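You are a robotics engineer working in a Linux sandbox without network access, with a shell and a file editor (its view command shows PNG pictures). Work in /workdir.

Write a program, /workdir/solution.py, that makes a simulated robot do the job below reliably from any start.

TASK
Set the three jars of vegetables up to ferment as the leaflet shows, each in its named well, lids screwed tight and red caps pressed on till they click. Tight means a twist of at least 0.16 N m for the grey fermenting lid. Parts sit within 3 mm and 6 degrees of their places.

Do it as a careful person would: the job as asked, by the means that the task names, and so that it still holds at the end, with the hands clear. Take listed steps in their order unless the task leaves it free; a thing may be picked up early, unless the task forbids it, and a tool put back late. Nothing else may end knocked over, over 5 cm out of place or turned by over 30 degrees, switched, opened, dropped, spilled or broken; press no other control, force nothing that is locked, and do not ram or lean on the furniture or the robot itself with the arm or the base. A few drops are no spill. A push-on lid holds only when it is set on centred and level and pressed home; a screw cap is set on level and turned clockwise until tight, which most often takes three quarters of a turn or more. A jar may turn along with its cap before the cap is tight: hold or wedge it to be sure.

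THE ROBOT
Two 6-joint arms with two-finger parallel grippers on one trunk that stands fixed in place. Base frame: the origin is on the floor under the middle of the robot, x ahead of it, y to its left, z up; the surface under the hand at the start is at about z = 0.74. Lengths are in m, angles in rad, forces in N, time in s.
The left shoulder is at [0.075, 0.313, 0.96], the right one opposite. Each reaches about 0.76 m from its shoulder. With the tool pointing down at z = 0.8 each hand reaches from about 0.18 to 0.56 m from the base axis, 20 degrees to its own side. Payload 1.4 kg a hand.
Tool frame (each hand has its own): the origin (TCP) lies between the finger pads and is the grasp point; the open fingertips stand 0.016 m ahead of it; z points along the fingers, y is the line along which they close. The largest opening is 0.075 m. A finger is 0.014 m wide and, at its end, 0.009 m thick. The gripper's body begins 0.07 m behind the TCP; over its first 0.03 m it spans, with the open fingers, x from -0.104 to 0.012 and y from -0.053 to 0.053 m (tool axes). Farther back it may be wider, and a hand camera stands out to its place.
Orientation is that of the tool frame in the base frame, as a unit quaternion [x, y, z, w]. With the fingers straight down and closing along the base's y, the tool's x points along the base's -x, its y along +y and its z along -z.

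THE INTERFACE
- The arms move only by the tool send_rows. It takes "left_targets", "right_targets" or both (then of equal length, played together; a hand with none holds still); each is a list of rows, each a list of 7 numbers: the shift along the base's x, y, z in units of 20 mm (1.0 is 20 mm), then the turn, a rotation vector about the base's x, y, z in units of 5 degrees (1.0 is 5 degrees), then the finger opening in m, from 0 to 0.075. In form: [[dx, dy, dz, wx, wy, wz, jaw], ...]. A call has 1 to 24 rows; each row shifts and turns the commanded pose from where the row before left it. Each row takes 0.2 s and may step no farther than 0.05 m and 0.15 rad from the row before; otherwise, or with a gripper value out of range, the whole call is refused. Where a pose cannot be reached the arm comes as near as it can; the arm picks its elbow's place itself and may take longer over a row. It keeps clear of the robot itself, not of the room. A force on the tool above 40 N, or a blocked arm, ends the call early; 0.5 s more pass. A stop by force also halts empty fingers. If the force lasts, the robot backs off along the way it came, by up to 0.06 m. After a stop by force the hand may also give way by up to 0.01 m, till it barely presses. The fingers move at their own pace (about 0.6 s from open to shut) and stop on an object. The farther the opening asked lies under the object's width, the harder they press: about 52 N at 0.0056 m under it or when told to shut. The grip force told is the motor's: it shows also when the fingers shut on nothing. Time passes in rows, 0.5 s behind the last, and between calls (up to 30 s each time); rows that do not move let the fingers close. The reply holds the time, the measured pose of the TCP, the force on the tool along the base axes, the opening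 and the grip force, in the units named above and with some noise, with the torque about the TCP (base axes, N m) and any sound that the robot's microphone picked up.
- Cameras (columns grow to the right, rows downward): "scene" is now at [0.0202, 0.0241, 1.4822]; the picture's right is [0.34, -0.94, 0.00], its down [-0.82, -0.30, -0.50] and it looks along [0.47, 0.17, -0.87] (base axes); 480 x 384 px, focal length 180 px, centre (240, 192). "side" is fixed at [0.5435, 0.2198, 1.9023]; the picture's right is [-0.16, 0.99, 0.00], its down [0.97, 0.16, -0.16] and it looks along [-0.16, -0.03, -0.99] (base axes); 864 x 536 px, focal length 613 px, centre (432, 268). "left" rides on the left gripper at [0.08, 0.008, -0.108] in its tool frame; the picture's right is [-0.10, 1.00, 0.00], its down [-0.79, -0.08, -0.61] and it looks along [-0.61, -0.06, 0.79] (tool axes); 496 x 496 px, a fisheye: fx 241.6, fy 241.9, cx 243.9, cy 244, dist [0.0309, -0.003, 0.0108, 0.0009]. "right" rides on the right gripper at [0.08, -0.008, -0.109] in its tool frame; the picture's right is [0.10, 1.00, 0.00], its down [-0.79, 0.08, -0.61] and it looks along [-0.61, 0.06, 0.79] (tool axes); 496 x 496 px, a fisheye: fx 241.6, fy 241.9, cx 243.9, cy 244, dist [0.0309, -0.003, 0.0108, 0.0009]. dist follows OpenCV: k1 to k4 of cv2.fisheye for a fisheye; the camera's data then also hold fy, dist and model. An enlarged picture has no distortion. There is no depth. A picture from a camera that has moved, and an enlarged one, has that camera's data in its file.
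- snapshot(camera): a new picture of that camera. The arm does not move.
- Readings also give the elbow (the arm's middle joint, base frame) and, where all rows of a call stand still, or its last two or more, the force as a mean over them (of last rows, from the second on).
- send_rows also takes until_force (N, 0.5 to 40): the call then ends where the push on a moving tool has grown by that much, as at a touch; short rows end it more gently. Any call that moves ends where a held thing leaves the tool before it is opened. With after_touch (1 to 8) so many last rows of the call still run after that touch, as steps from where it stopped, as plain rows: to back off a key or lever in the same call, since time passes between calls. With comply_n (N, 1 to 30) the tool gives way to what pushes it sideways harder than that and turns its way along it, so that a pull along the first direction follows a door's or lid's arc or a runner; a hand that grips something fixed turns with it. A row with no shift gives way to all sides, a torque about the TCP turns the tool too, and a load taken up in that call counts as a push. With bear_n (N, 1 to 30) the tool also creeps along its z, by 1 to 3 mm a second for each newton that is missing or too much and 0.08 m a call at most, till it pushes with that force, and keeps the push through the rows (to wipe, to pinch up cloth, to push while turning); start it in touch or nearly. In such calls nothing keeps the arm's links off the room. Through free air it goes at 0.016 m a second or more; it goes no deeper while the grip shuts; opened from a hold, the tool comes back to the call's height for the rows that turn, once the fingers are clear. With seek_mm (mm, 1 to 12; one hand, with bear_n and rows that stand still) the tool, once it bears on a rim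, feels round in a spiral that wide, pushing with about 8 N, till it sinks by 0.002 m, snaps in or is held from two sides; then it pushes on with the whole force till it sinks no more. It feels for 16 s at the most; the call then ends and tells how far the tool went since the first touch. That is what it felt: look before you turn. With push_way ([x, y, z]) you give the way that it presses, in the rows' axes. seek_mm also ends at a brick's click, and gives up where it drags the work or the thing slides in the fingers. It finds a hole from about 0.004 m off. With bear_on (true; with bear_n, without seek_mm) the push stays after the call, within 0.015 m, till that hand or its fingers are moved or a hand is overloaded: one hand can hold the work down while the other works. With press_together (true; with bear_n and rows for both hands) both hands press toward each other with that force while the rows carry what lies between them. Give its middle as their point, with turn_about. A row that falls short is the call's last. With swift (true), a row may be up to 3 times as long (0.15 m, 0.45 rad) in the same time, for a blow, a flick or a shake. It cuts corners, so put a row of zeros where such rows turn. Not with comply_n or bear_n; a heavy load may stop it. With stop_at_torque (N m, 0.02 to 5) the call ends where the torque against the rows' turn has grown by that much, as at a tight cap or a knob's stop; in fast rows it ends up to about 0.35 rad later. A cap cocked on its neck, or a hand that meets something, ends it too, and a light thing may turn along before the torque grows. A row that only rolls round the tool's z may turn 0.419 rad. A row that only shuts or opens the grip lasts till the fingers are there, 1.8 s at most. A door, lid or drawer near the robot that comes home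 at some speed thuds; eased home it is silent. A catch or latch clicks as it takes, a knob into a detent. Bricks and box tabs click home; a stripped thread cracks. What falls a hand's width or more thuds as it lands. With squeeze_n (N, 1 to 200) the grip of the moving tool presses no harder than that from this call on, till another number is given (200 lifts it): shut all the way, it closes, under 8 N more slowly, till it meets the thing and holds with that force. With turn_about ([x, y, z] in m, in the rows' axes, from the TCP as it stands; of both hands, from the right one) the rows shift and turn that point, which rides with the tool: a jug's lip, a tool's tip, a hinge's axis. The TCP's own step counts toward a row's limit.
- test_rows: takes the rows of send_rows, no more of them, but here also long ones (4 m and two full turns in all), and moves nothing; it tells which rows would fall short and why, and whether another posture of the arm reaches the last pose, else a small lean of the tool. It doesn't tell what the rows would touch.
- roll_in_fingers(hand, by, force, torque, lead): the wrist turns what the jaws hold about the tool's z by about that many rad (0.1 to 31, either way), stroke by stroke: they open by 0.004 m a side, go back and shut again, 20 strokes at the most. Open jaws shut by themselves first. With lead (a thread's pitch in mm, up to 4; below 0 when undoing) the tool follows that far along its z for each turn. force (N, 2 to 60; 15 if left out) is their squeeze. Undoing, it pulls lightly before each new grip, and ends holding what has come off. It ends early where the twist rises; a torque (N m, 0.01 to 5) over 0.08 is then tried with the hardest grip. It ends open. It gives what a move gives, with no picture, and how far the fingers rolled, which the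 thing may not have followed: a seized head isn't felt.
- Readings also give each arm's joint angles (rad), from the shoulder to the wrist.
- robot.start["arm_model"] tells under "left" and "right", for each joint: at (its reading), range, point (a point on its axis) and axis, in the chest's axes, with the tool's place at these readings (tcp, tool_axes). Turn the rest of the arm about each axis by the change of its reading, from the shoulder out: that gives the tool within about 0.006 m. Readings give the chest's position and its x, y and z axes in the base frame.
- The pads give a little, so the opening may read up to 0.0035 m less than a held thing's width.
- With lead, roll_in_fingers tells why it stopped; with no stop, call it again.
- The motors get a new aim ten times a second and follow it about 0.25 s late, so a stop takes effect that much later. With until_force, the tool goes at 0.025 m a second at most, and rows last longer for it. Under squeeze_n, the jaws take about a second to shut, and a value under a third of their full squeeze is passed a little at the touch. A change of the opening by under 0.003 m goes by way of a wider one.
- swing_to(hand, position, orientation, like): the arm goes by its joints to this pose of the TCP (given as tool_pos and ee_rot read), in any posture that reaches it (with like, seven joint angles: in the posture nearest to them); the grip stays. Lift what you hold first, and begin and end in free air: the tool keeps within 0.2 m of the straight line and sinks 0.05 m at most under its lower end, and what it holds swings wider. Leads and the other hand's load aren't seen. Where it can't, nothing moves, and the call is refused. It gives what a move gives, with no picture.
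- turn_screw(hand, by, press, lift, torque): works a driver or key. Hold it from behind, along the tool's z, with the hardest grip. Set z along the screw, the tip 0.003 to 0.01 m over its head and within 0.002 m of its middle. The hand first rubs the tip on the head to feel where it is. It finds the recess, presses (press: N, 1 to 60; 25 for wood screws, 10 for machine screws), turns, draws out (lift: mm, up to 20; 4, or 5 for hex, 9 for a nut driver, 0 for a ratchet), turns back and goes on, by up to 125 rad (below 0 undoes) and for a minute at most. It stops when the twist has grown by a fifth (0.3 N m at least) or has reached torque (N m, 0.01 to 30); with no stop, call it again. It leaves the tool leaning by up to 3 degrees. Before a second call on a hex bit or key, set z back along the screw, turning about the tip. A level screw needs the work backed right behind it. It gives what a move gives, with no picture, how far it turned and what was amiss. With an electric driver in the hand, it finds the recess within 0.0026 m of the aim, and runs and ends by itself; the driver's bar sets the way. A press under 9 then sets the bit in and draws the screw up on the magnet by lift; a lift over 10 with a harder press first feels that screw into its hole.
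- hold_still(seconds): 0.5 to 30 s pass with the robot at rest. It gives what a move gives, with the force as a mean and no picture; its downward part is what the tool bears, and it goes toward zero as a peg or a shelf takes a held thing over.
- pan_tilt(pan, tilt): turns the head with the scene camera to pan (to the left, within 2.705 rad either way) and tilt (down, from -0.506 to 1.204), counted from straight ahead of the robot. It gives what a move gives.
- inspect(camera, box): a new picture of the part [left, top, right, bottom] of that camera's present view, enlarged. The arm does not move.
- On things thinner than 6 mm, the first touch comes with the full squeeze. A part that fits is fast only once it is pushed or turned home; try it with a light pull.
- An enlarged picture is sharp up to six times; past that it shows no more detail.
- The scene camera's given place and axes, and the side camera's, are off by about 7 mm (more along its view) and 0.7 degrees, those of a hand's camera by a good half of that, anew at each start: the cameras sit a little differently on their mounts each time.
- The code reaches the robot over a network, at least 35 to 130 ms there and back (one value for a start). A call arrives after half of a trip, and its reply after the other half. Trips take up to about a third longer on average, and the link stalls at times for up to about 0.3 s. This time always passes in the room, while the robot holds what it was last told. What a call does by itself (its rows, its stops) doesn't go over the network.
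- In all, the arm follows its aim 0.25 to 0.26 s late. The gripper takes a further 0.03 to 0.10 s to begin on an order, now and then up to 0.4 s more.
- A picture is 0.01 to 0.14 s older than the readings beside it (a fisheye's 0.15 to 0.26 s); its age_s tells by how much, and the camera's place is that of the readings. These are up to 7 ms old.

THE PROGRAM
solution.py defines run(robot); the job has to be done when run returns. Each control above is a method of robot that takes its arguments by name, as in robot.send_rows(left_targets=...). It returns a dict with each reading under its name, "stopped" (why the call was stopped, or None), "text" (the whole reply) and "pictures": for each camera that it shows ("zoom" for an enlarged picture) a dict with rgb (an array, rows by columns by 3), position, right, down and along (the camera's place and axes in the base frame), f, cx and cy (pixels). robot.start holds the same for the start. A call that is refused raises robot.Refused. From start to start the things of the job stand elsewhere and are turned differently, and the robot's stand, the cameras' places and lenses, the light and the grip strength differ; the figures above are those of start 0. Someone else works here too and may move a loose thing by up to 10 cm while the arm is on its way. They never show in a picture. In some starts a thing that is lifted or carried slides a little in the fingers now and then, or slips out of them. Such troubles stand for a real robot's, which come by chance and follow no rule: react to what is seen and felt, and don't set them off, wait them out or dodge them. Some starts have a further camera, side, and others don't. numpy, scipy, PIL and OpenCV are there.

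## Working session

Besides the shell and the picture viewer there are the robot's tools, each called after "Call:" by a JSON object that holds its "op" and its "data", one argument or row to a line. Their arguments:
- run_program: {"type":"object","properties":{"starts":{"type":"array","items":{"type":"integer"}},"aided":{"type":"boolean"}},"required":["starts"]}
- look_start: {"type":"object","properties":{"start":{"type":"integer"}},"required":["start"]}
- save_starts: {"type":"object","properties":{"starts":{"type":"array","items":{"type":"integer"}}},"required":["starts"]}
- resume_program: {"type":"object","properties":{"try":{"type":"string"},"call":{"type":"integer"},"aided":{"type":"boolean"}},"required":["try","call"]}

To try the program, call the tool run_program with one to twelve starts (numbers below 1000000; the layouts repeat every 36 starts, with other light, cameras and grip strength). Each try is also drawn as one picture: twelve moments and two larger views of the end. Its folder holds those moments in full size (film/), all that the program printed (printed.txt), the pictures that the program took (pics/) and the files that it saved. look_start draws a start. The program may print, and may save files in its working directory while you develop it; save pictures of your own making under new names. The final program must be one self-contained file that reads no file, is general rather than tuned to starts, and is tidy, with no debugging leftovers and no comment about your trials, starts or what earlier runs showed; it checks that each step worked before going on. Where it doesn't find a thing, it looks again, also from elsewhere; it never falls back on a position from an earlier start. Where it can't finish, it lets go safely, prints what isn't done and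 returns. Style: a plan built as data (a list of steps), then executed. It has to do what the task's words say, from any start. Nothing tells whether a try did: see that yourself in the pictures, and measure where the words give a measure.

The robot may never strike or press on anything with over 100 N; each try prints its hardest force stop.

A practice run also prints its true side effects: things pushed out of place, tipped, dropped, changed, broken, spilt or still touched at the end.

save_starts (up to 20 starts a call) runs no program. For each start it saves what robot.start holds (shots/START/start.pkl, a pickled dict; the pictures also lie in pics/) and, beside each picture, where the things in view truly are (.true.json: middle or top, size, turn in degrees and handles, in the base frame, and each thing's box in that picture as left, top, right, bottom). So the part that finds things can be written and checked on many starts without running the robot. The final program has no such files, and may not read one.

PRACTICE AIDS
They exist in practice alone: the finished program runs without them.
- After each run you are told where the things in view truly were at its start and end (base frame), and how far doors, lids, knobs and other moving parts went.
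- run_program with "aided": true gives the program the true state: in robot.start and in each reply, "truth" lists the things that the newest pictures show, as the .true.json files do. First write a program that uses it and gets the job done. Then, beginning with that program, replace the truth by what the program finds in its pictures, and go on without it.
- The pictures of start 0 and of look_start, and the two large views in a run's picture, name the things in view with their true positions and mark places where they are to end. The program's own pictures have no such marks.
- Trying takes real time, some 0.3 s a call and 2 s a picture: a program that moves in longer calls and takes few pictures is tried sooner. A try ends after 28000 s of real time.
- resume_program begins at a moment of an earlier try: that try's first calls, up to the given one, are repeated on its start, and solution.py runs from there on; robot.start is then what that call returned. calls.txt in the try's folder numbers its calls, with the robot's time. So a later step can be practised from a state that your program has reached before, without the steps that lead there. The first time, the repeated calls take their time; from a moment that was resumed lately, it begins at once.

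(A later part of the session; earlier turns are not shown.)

```bash
cd /workdir; ls; ls dev runs; cat solution.py
```

```text
dev
pics
runs
shots
solution.py
start0
dev:
__pycache__
ba.pkl
base.py
kin0.py
m.png
montage.py
pnp0.pkl
pnp006.pkl
pnp4.pkl
t1.py
t2.py
t3.py
t4.py
t5.py
t6.py
t7.py
truth.py
vis0.py

runs:
002_start0
003_start0
004_start0
004_start4
005_start0
006_start0
007_start0
007_start4
008_start9
009_start16
010_start1
010_start12
010_start15
010_start5
010_start8
010_start9
import sys; sys.path.insert(0,'/workdir/dev')
from base import *
def run(robot):
    b=Bot(robot)
    for h in SH: b.snap(h,[144,154,344,354],tag='fingers')
    b.move('left',[.10,.62,1.02],ori(1.45,.25));b.move('right',[.10,-.62,1.02],ori(-1.45,.25))
    b.r=robot.pan_tilt(pan=.25,tilt=.9);b.r=robot.hold_still(seconds=.5);pic=b.snap('scene',tag='wide')
    c=np.array([t['centre'] for t in robot.start['truth'] if 'stand' in t['name']][0])
    for x in(0.02,.26):
        for y in (-.40,-.05,.30):
            u=project(pic,[[c[0]+x+i*.14,c[1]+y+j*.19,z] for i in(-1,1) for j in(-1,1) for z in(.74,.82)]);m=(u.min(0)+u.max(0))/2;w=(np.ptp(u,axis=0)/[1.25,1]).max()/2*np.array([1.25,1])
            b.snap('scene',[*(m-w).clip(0),*np.minimum(m+w,[480,384])],tag='tile')
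    for h,ps in(('left',[(c[0]+.04,c[1]),(.5,.5)]),('right',[(.45,-.2),(.52,-.08)])):
        for x,y in ps:
            a=np.arctan2(y-SH[h][1],x-.06);R=ori(a,.4);p=[x,y,.93]
            if not ok(h,p,R): continue
            b.move(h,[*b.cmd[h][0][:2],1.0]);b.move(h,p,R);b.rows(h,[[0]*6+[.075]]*2);b.snap(h,tag='fish');b.snap(h,[144,154,344,354],tag='fingers')
    slim(b)
```

```bash
cd /workdir/dev; cat base.py; cat vis0.py; cat truth.py; cat montage.py
```

```text
import numpy as np, time, pickle
from scipy.spatial.transform import Rotation as Rot
np.set_printoptions(precision=4,suppress=True,linewidth=170)
def ori(az,tilt=0.):
    return (Rot.from_euler('z',az)*Rot.from_euler('y',-tilt)).as_matrix()@np.diag([-1,1,-1.])
SH={'left':np.array([.06,.3,.96]),'right':np.array([.06,-.3,.96])}
LIM=np.array([[-2.58309, 3.01942], [-1.53589, 2.05949], [0.03491, 3.05433], [-1.53589, 1.53589], [0.03491, 3.10669], [-2.05949, 2.05949]])
def ik(hand,p,R):
    s=1 if hand=='right' else -1
    W=p-.1663*R[:,2]-.0439*R[:,0]-SH[hand]
    a=np.arctan2(W[1],W[0]);u=np.array([np.cos(a),np.sin(a),0]);v=np.array([-u[1],u[0],0])
    z=R[:,2];pitch=np.arctan2(-z[2],z@u);yaw=np.arcsin(z@v)
    r=W@u-.02-.074*np.cos(pitch);h=W[2]+.074*np.sin(pitch)
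    L1,L2=.264,np.hypot(.245,.06);D=np.hypot(r,h)
    c=(D*D-L1*L1-L2*L2)/(2*L1*L2)
    if abs(c)>1: return None
    e=np.arccos(c);q2=np.arctan2(r,h)-np.arctan2(L2*np.sin(e),L1+L2*np.cos(e))
    q3=e+np.arctan2(.06,.245);q4=pitch-(q2+q3-np.pi/2)
    x0=-np.sin(pitch)*u-np.cos(pitch)*np.array([0,0,1.]);y0=np.cross(z,x0)
    roll=np.arctan2(R[:,0]@y0,R[:,0]@x0)
    return np.array([s*a,q2,q3,q4,np.pi/2-s*yaw,s*roll])
def ok(hand,p,R,m=.03):
    q=ik(hand,np.array(p),R)
    return q is not None and (q>LIM[:,0]+m).all() and (q<LIM[:,1]-m).all()
class Bot:
    def __init__(s,robot):
        s.robot=robot;s.r=robot.start;s.log=[]
        s.cmd={h:s.pose(h) for h in SH};s.jaw={h:.075 for h in SH}
    def pose(s,h): return np.array(s.r[h+'_tool_pos']),Rot.from_quat(s.r[h+'_ee_rot']).as_matrix()
    def rows(s,h,rows,**k):
        s.r=s.robot.send_rows(**{h+'_targets':[[float(x) for x in r] for r in rows]},**k)
        s.log.append(('move',h,s.cmd[h],{k:v for k,v in s.r.items() if k!='pictures'}))
        if s.r['stopped']: print('STOP',s.r['stopped'])
        return s.r
    def move(s,h,pos,R=None,jaw=None,v=.04,**k):
        p,R0=s.cmd[h]
        if R is None: R=R0
        if jaw is not None: s.jaw[h]=jaw
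        w=Rot.from_matrix(R@R0.T).as_rotvec();d=np.array(pos)-p
        n=int(max(1,np.ceil(np.linalg.norm(d)/v),np.ceil(np.linalg.norm(w)/.13)))
        s.cmd[h]=(np.array(pos,float),R)
        rows=[list(d/n/.02)+list(w/n/np.radians(5))+[s.jaw[h]]]*n
        while rows:
            s.rows(h,rows[:24],**k);rows=rows[24:]
        return s.r
    def show(s,h,tag=''):
        p,R=s.pose(h);pc,Rc=s.cmd[h]
        print(tag,s.r['clock'],'p',p,'err mm',np.round((p-pc)*1e3,1),'deg',np.round(np.degrees(Rot.from_matrix(R@Rc.T).as_rotvec()),2),'F',s.r[h+'_wrist_force'],'T',s.r[h+'_torque'],'w',s.r[h+'_grip_width'],s.r[h+'_finger_force'])
    def snap(s,cam,box=None,tag=''):
        r=s.robot.snapshot(camera=cam) if box is None else s.robot.inspect(camera=cam,box=[float(b) for b in box])
        pic=list(r['pictures'].values())[0]
        s.log.append(('pic',cam,box,tag,pic,{k:v for k,v in s.r.items() if k!='pictures'},r.get('truth')))
        return pic
    def save(s): pickle.dump(s.log,open('log.pkl','wb'))
def project(pic,P):
    P=np.asarray(P,float);R=np.array([pic['right'],pic['down'],pic['along']]);c=(P-pic['position'])@R.T
    if pic.get('model')=='fisheye':
        r=np.hypot(c[...,0],c[...,1])+1e-12;t=np.arctan2(r,c[...,2]);k=pic['dist'];t2=t*t
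        d=t*(1+t2*(k[0]+t2*(k[1]+t2*(k[2]+t2*k[3]))))/r
        return np.stack([pic['f']*c[...,0]*d+pic['cx'],pic['fy']*c[...,1]*d+pic['cy']],-1)
    return np.stack([pic['f']*c[...,0]/c[...,2]+pic['cx'],pic['f']*c[...,1]/c[...,2]+pic['cy']],-1)
def fk(hand,q):
    s=1 if hand=='right' else -1
    a=s*q[0];u=np.array([np.cos(a),np.sin(a),0]);v=np.array([-u[1],u[0],0]);k=np.array([0,0,1.])
    e=q[1]+q[2]-np.arctan2(.06,.245);pitch=q[1]+q[2]+q[3]-np.pi/2;yaw=s*(np.pi/2-q[4]);roll=s*q[5]
    d=np.cos(pitch)*u-np.sin(pitch)*k
    W=SH[hand]+.02*u+.264*(np.sin(q[1])*u+np.cos(q[1])*k)+np.hypot(.245,.06)*(np.sin(e)*u+np.cos(e)*k)+.074*d
    z=np.cos(yaw)*d+np.sin(yaw)*v;x0=-np.sin(pitch)*u-np.cos(pitch)*k;y0=np.cross(z,x0)
    x=np.cos(roll)*x0+np.sin(roll)*y0
    return W+.1663*z+.0439*x,np.c_[x,np.cross(z,x),z]
def slim(b):
    b.log=[l[:4]+({k:v for k,v in l[4].items() if k!='rgb'},)+l[5:] if l[0]=='pic' else l for l in b.log];b.save()
import numpy as np, cv2, json, glob, os, pickle
from scipy.spatial.transform import Rotation as Rot
np.set_printoptions(precision=4,suppress=True,linewidth=170)
def rot(w): return Rot.from_rotvec(w).as_matrix()
def load(f):
    d=json.load(open(f[:-4]+'.json'));d['rgb']=cv2.imread(f)[:,:,::-1].copy();return d
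class View:
    def __init__(s,pic):
        s.pic=pic;s.rgb=pic['rgb'];s.img=cv2.GaussianBlur(s.rgb.astype(np.float32),(0,0),.7)
        s.R=Rot.from_matrix(np.array([pic['right'],pic['down'],pic['along']]).T).as_matrix();s.p=np.array(pic['position'],float)
        s.f=np.array([pic['f'],pic.get('fy',pic['f'])]);s.c=np.array([pic['cx'],pic['cy']])-.5*OFF;s.k=pic.get('dist') if pic.get('model')=='fisheye' else None
    def pix(s,c):
        if s.k is None: return c[...,:2]/np.maximum(c[...,2:],1e-3)*s.f+s.c
        r=np.hypot(c[...,0],c[...,1])+1e-12;t=np.arctan2(r,c[...,2]);t2=t*t;k=s.k
        return c[...,:2]*(t*(1+t2*(k[0]+t2*(k[1]+t2*(k[2]+t2*k[3]))))/r)[...,None]*s.f+s.c
    def project(s,P): return s.pix((np.asarray(P)-s.p)@s.R)
    def ray(s,u):
        x=(np.asarray(u,float)-s.c)/s.f
        if s.k is None: d=np.concatenate([x,np.ones(x.shape[:-1]+(1,))],-1)
        else:
            r=np.linalg.norm(x,axis=-1,keepdims=True)+1e-12;t=r.copy();k=s.k
            for _ in range(8): t2=t*t;t=r/(1+t2*(k[0]+t2*(k[1]+t2*(k[2]+t2*k[3]))))
            d=np.concatenate([x/r*np.sin(t),np.cos(t)],-1)
        return d/np.linalg.norm(d,axis=-1,keepdims=True)@s.R.T
OFF=1
# parts: (name, profile mm, opaque, crease vertices, skip vertices)
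SHAPES={
 'cap':[('b',[(20.5,0),(20.5,10.8),(19.3,12)],1,(),())],
 'float':[('b',[(10.5,0),(10.5,29),(9.5,30)],1,(),())],
 'weight':[('b',[(20.5,0),(20.5,9.5),(19,11)],1,(),()),('k',[(7,11),(7,28.5),(5.5,30)],1,(),(0,))],
 'lid':[('b',[(29.5,0),(29,16)],1,(1,),()),('g',[(10.5,16),(10.5,27),(9.5,28)],1,(),()),('h',[(5.5,28)],0,(0,),())],
 'jar':[('c',[(25,3),(25,72)],1,(),()),('r',[(26,105)],0,(0,),()),('ri',[(23,105)],0,(0,),())],
 'well':[('r',[(31,28)],0,(0,),())],
 'airlock':[('c',[(17,18),(17,68)],0,(1,),()),('ri',[(15,68)],0,(0,),()),('t',[(3.7,20),(3.7,51),(2.7,52)],1,(),()),('s',[(4,0),(4,18)],0,(),(0,1))],
}
def contour(kind,eye,step=.002,shapes=SHAPES):
    """points, tangents (object frame), part index, vertex weights"""
    rho=max(np.hypot(eye[0],eye[1]),1e-6);a0=np.arctan2(eye[1],eye[0]);out=[]
    for pi,(name,prof,opq,crease,skip) in enumerate(shapes[kind]):
        pr=np.array(prof,float)*1e-3;n=len(pr)
        psi=[np.pi*(eye[2]<pr[0,1])]
        for k in range(n-1):
            nr,nz=pr[k+1,1]-pr[k,1],pr[k,0]-pr[k+1,0]
            psi.append(np.arccos(np.clip((pr[k,0]-nz*(eye[2]-pr[k,1])/nr)/rho,-1,1)))
        psi.append(np.pi*(eye[2]>pr[-1,1]))
        for k in range(n):
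            lo,hi=sorted(psi[k:k+2])
            if k in crease: lo=0
            m=int((hi-lo)*pr[k,0]/min(step,pr[k,0]/4)+.5)
            if m and k not in skip:
                a=lo+(hi-lo)*(np.arange(m)+.5)/m;a=a0+np.r_[a,-a]
                out.append(np.c_[pr[k,0]*np.cos(a),pr[k,0]*np.sin(a),0*a+pr[k,1],-np.sin(a),np.cos(a),0*a,0*a+pi,0*a+k])
            if k<n-1 and 0<psi[k+1]<np.pi:
                d=pr[k+1]-pr[k];m=int(np.hypot(*d)/step)
                for sg in(-1,1):
                    if m:
                        t=(np.arange(m)+.5)/m;a=a0+sg*psi[k+1];r=pr[k,0]+t*d[0];dn=d/np.hypot(*d)
                        out.append(np.c_[r*np.cos(a),r*np.sin(a),pr[k,1]+t*d[1],0*t+dn[0]*np.cos(a),0*t+dn[0]*np.sin(a),0*t+dn[1],0*t+pi,k+t])
    o=np.concatenate(out);keep=np.ones(len(o),bool)
    for pi,(name,prof,opq,crease,skip) in enumerate(shapes[kind]):
        if opq: keep&=~(hides(o[:,:3],eye,prof[0][0]*1e-3-.0003,prof[0][1]*1e-3+.0003,prof[-1][1]*1e-3-.0003)&(o[:,6]!=pi))
    return o[keep]
def hides(X,eye,r,z0,z1):
    d=eye-X;a=(d[:,:2]**2).sum(1)+1e-12;b=(X[:,:2]*d[:,:2]).sum(1);c=(X[:,:2]**2).sum(1)-r*r
    D=b*b-a*c;q=np.sqrt(np.maximum(D,0));dz=np.where(abs(d[:,2])<1e-9,1e-9,d[:,2])
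    ta,tb=(z0-X[:,2])/dz,(z1-X[:,2])/dz
    return (D>0)&(np.maximum(np.maximum((-b-q)/a,np.minimum(ta,tb)),0)<np.minimum(np.minimum((-b+q)/a,np.maximum(ta,tb)),1))
def edges(v,u,n,L,sig):
    s=np.arange(-L-1,L+1.01,.5);t=np.c_[-n[:,1],n[:,0]];prof=0
    for o in(-1,0,1):
        g=(u+o*t)[:,None]+s[None,:,None]*n[:,None];g=g.astype(np.float32)
        prof=prof+cv2.remap(v.img,g[...,0],g[...,1],cv2.INTER_CUBIC,borderMode=cv2.BORDER_REPLICATE)/3
    G=np.linalg.norm(prof[:,2:]-prof[:,:-2],axis=2);s=s[1:-1]
    pk=(G[:,1:-1]>=G[:,:-2])&(G[:,1:-1]>G[:,2:])
    sc=np.where(pk,np.sqrt(G[:,1:-1])*np.exp(-.5*(s[1:-1]/sig)**2),0);j=sc.argmax(1)+1;i=np.arange(len(u))
    a,b,c=G[i,j-1],G[i,j],G[i,j+1]
    return s[j]+.25*np.clip((a-c)/(a-2*b+c-1e-9),-1,1),np.where(sc.max(1)>0,b,0)
def normals(v,X,T):
    u=v.project(X);t=v.project(X+1e-4*T)-u;t/=np.linalg.norm(t,axis=1,keepdims=True)+1e-12
    return u,np.c_[-t[:,1],t[:,0]]
def gripmask(v):
    """rough mask of own gripper + fisheye border, in raw fisheye"""
    pass
KIND={'jar':'jar','weight':'weight','airlock':'airlock','float':'float','lid':'lid','cap':'cap'}
def things(start):
    from truth import truth
    out=[]
    for t in truth(start):
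        k=t['name'].split()[-1];c=np.array([*t['centre'][:2],.74])
        if k=='stand':
            u=np.array([np.cos(np.radians(t['yaw'])),np.sin(np.radians(t['yaw'])),0]);out+=[('well',c+j*.1*u) for j in(-1,0,1)]
        elif t['tilt']<5: out.append((k,c))
    return out
def draw(v,objs,scale=1):
    im=cv2.resize(v.rgb[:,:,::-1],None,fx=scale,fy=scale,interpolation=cv2.INTER_CUBIC)
    for k,c in objs:
        o=contour(k,v.p-c)
        for x,y in (v.project(o[:,:3]+c)+.5)*scale-.5:
            if abs(x)<5000 and abs(y)<5000: cv2.circle(im,(int(x*16+8),int(y*16+8)),12,(0,255,0),-1,cv2.LINE_AA,4)
    return im
def oriented(v,blur):
    g=v.img;gx=cv2.Sobel(g,-1,1,0)/8;gy=cv2.Sobel(g,-1,0,1)/8
    a,b,c=(gx*gx).sum(2),(gx*gy).sum(2),(gy*gy).sum(2);m=a+c;w=1/(m+9.)
    return cv2.GaussianBlur(np.dstack([(a-c)*w,2*b*w]),(0,0),blur)
def visible(v,X,Rt=None):
    c=(X-v.p)@v.R;d=c/np.linalg.norm(c,axis=1,keepdims=True);u=v.pix(c);h,w=v.rgb.shape[:2]
    okk=(u[:,0]>4)&(u[:,0]<w-5)&(u[:,1]>4)&(u[:,1]<h-5)&(d[:,2]>.45)
    if v.mask is not None:
        uu=np.clip(u,0,[w-1,h-1]).astype(int);okk&=v.mask[uu[:,1],uu[:,0]]==0
    return okk
def model(v,objs,px=3,shapes=SHAPES):
    X=[];T=[];I=[]
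    for i,(k,c) in enumerate(objs):
        d=np.linalg.norm(c-v.p)
        if d>.55: continue
        o=contour(k,v.p-c,px*d/v.f[0],shapes);P=o[:,:3]+c;keep=visible(v,P)
        if k=='airlock' and v.k is not None: keep&=o[:,6]!=1
        if k=='jar' and v.k is not None: keep&=o[:,6]==0
        for j,(k2,c2) in enumerate(objs):
            if j!=i and k2 in('jar','lid','weight','float','cap'):
                pr=shapes[k2][0][1];keep&=~hides(P-c2,v.p-c2,pr[0][0]*1e-3+.002,0,pr[-1][1]*1e-3+.002)
        X.append(P[keep]);T.append(o[keep,3:6]);I.append(np.c_[0*o[keep,6]+i,o[keep,6:]])
    return np.concatenate(X),np.concatenate(T),np.concatenate(I)
def jac(v,X):
    c=(X-v.p)@v.R;u=v.pix(c)
    D=np.stack([(v.pix(c+1e-6*v.R[k])-u)/1e-6 for k in range(3)],-1)
    return u,D
def coarse(v,objs,pivot,span=8,step=1.):
    X,T,I=model(v,objs,5);u,n=normals(v,X,T);O=oriented(v,2.5)
    g=np.radians(np.arange(-span,span+.1,step));W=np.stack(np.meshgrid(g,g,g,indexing='ij'),-1).reshape(-1,3)
    _,D=jac(v,X);J=np.stack([np.einsum('nij,nj->ni',D,-np.cross(e,X-pivot)) for e in np.eye(3)],-1)
    U=(u[None]+np.einsum('nij,mj->mni',J,W)).astype(np.float32)
    S=cv2.remap(O,U[...,0],U[...,1],cv2.INTER_NEAREST)
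    sc=(S[...,0]*(n[:,0]**2-n[:,1]**2)+S[...,1]*2*n[:,0]*n[:,1]).mean(1)
    Q=rot(W[sc.argmax()]);v.R=Q@v.R;v.p=pivot+Q@(v.p-pivot);return sc.max()
def pnp(v,objs,sched=((8,5),(6,4),(5,3),(4,2),(3,1.5),(3,1),(2,1),(2,1)),shapes=SHAPES):
    for L,sig in sched:
        X,T,I=model(v,objs,3,shapes);u,n=normals(v,X,T);r,g=edges(v,u,n,L,sig)
        _,D=jac(v,X);a=np.einsum('ni,nij->nj',n,D);J=np.c_[-a,-np.cross(X-v.p,a)]
        x=np.zeros(6);w0=g*g/(g*g+64)
        for _ in range(4):
            e=r-J@x;w=w0/(1+(e/(sig*.5))**2)**2
            x=np.linalg.solve(J.T@(w[:,None]*J)+np.diag([1e4]*3+[1e2]*3),J.T@(w*r))
        v.p=v.p+x[:3];v.R=rot(x[3:])@v.R
    return (w0*(abs(e)<1)).mean(),len(e)
def handmask(h):
    m=np.zeros((496,496),np.uint8)
    P=np.array([(190,205),(205,335),(300,335),(300,196),(318,200),(410,290),(390,400),(340,420),(380,496),(170,496),(110,330),(105,300),(165,220)])
    if h=='right': P=np.array([(496-x,y) for x,y in P])
    cv2.fillPoly(m,[P],1);return m
View.mask=None
def solve_run(d,start,skip=('jaw','jawz'),shapes=SHAPES,only=None):
    log=[l for l in pickle.load(open(d+'/log.pkl','rb')) if l[0]=='pic'];fs=sorted(glob.glob(d+'/pics/*.png'))[4:];out=[];O=things(start)
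    for l,f in zip(log,fs):
        if l[3] in skip or l[2] is not None: continue
        v=View(load(f));v.mask=handmask(l[1]);h=l[1];R0,p0=v.R.copy(),v.p.copy();tcp=np.array(l[5][h+'_tool_pos'])
        best=None
        for pv in (v.p.copy(),tcp):
            v.R,v.p=R0.copy(),p0.copy();sc=coarse(v,O,pv);q=pnp(v,O,shapes=shapes)
            if best is None or q[0]>best[0][0]: best=(q,v.R,v.p)
        q,v.R,v.p=best
        out.append(dict(f=f,tag=l[3],h=h,q=np.delete(l[5][h+'_joint angles'],2),R0=R0,p0=p0,R=v.R,p=v.p,tcp=tcp,Rt=Rot.from_quat(l[5][h+'_ee_rot']).as_matrix(),fit=q))
    return out
import json,glob
def truth(i):
    out={}
    for f in glob.glob(f'/workdir/shots/{i}/pics/*.true.json'):
        for t in json.load(open(f))['things']:
            out[(t['name'],tuple(t['centre']))]=t
    return [out[k] for k in sorted(out)]
if __name__=='__main__':
    import collections, numpy as np
    D=collections.defaultdict(list)
    for i in range(18):
        T=truth(i)
        print(i,len(T),[ (t['centre'],t['yaw']) for t in T if 'stand' in t['name']],[(t['name'],t['centre'],t['tilt'],t['size']) for t in T if t['tilt']>1])
        for t in T: D[t['name']].append(t['centre']+t['size'])
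    for k,v in D.items():
        v=np.array(v);print(k,len(v),v.min(0),v.max(0))
import sys, cv2, numpy as np
def montage(files, out, cols=3, scale=1.0, labels=None):
    ims=[cv2.imread(f) if isinstance(f,str) else f for f in files]
    h=max(i.shape[0] for i in ims); w=max(i.shape[1] for i in ims)
    rows=(len(ims)+cols-1)//cols
    M=np.zeros((rows*h,cols*w,3),np.uint8)
    for k,i in enumerate(ims):
        i=i.copy()
        lab=labels[k] if labels else (files[k][-32:] if isinstance(files[k],str) else str(k))
        cv2.putText(i,lab,(4,14),cv2.FONT_HERSHEY_SIMPLEX,0.45/min(1,scale),(0,255,255),1)
        M[(k//cols)*h:(k//cols)*h+i.shape[0],(k%cols)*w:(k%cols)*w+i.shape[1]]=i
    if scale!=1: M=cv2.resize(M,None,fx=scale,fy=scale,interpolation=cv2.INTER_AREA if scale<1 else cv2.INTER_CUBIC)
    cv2.imwrite(out,M)
if __name__=='__main__':
    montage(sys.argv[4:],sys.argv[1],int(sys.argv[2]),float(sys.argv[3]))
```

```bash
cd /workdir/dev; ls ../runs/010_start1/pics | head -50; python3 montage.py m.png 3 1 $(ls ../runs/010_start12/pics/*.png | sed -n '7,13p')
```

```text
000_left.json
000_left.png
000_right.json
000_right.png
000_scene.json
000_scene.png
000_side.json
000_side.png
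001_zoom.json
001_zoom.png
002_zoom.json
002_zoom.png
008_scene.json
008_scene.png
009_zoom.json
009_zoom.png
010_zoom.json
010_zoom.png
011_zoom.json
011_zoom.png
012_zoom.json
012_zoom.png
013_zoom.json
013_zoom.png
014_zoom.json
014_zoom.png
019_left.json
019_left.png
020_zoom.json
020_zoom.png
024_left.json
024_left.png
025_zoom.json
025_zoom.png
030_right.json
030_right.png
031_zoom.json
031_zoom.png
036_right.json
036_right.png
037_zoom.json
037_zoom.png
```

View /workdir/dev/m.png

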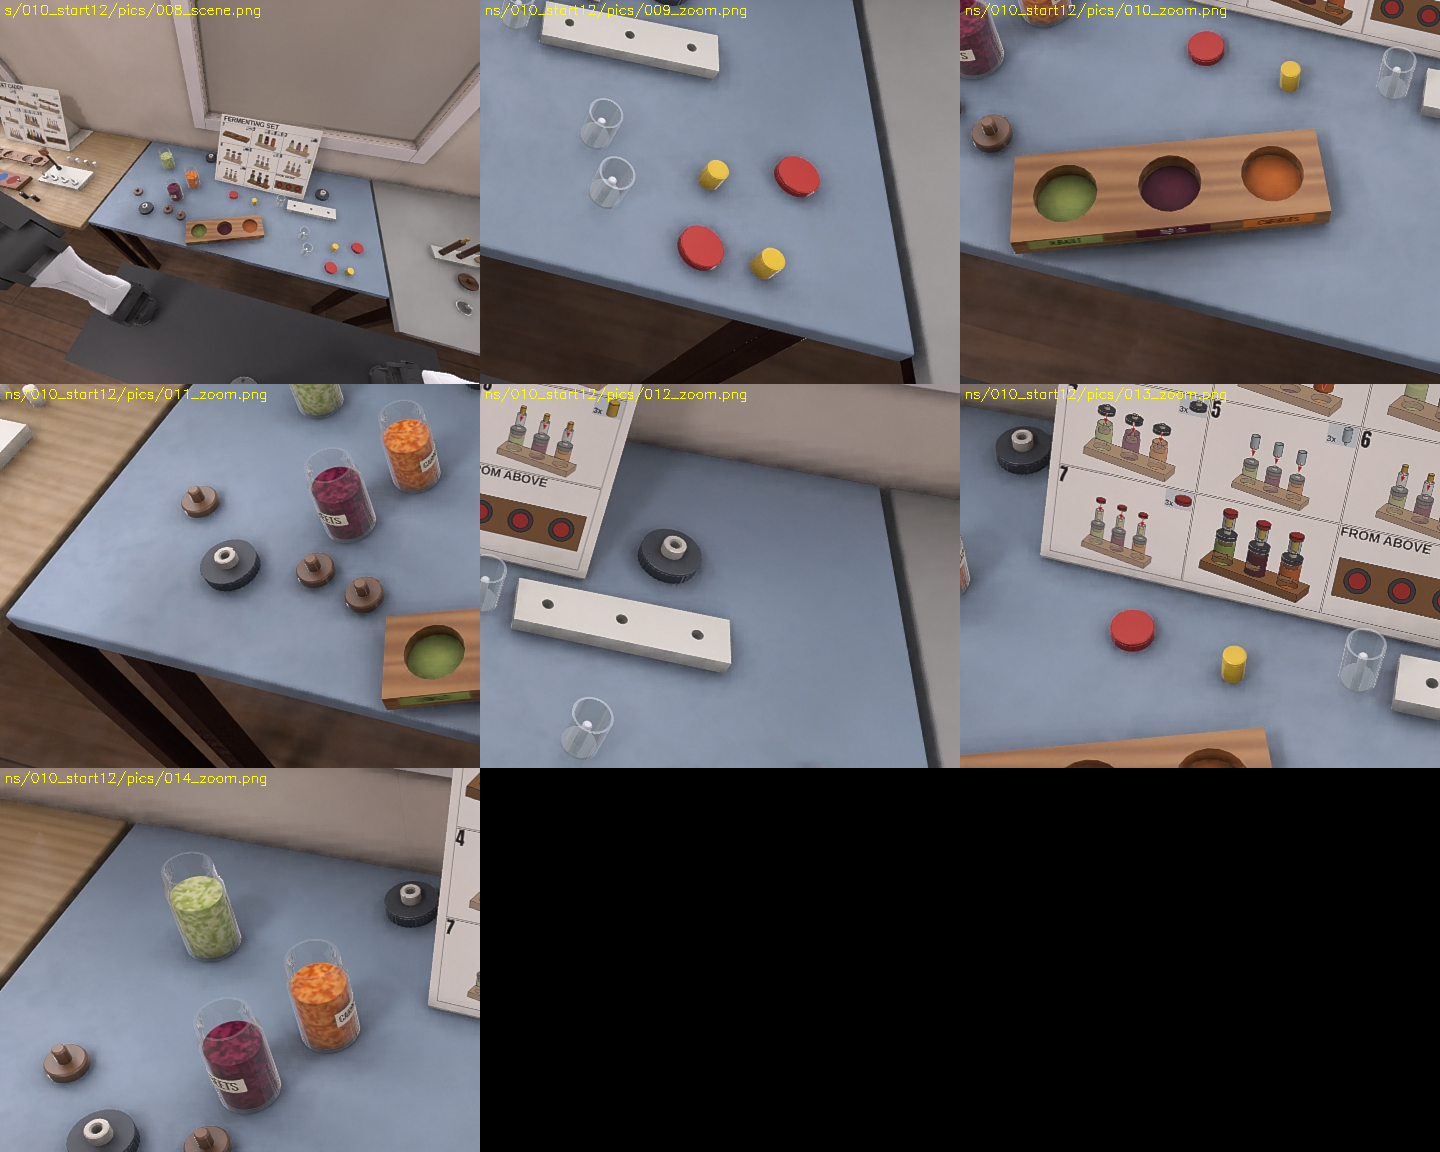

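```bash
cd /workdir/dev; python3 montage.py m.png 3 1 $(for s in 1 5 8 9 15; do ls ../runs/010_start$s/pics/*.png | sed -n '7p'; done)  $(ls ../runs/010_start5/pics/*.png | sed -n '8,9p;11,12p'); python3 montage.py m2.png 4 .8 $(ls ../runs/010_start12/pics/*.png | sed -n '5,6p;14,21p') $(ls ../runs/010_start8/pics/*.png | sed -n '14,15p')
```

```text
(no output)
```

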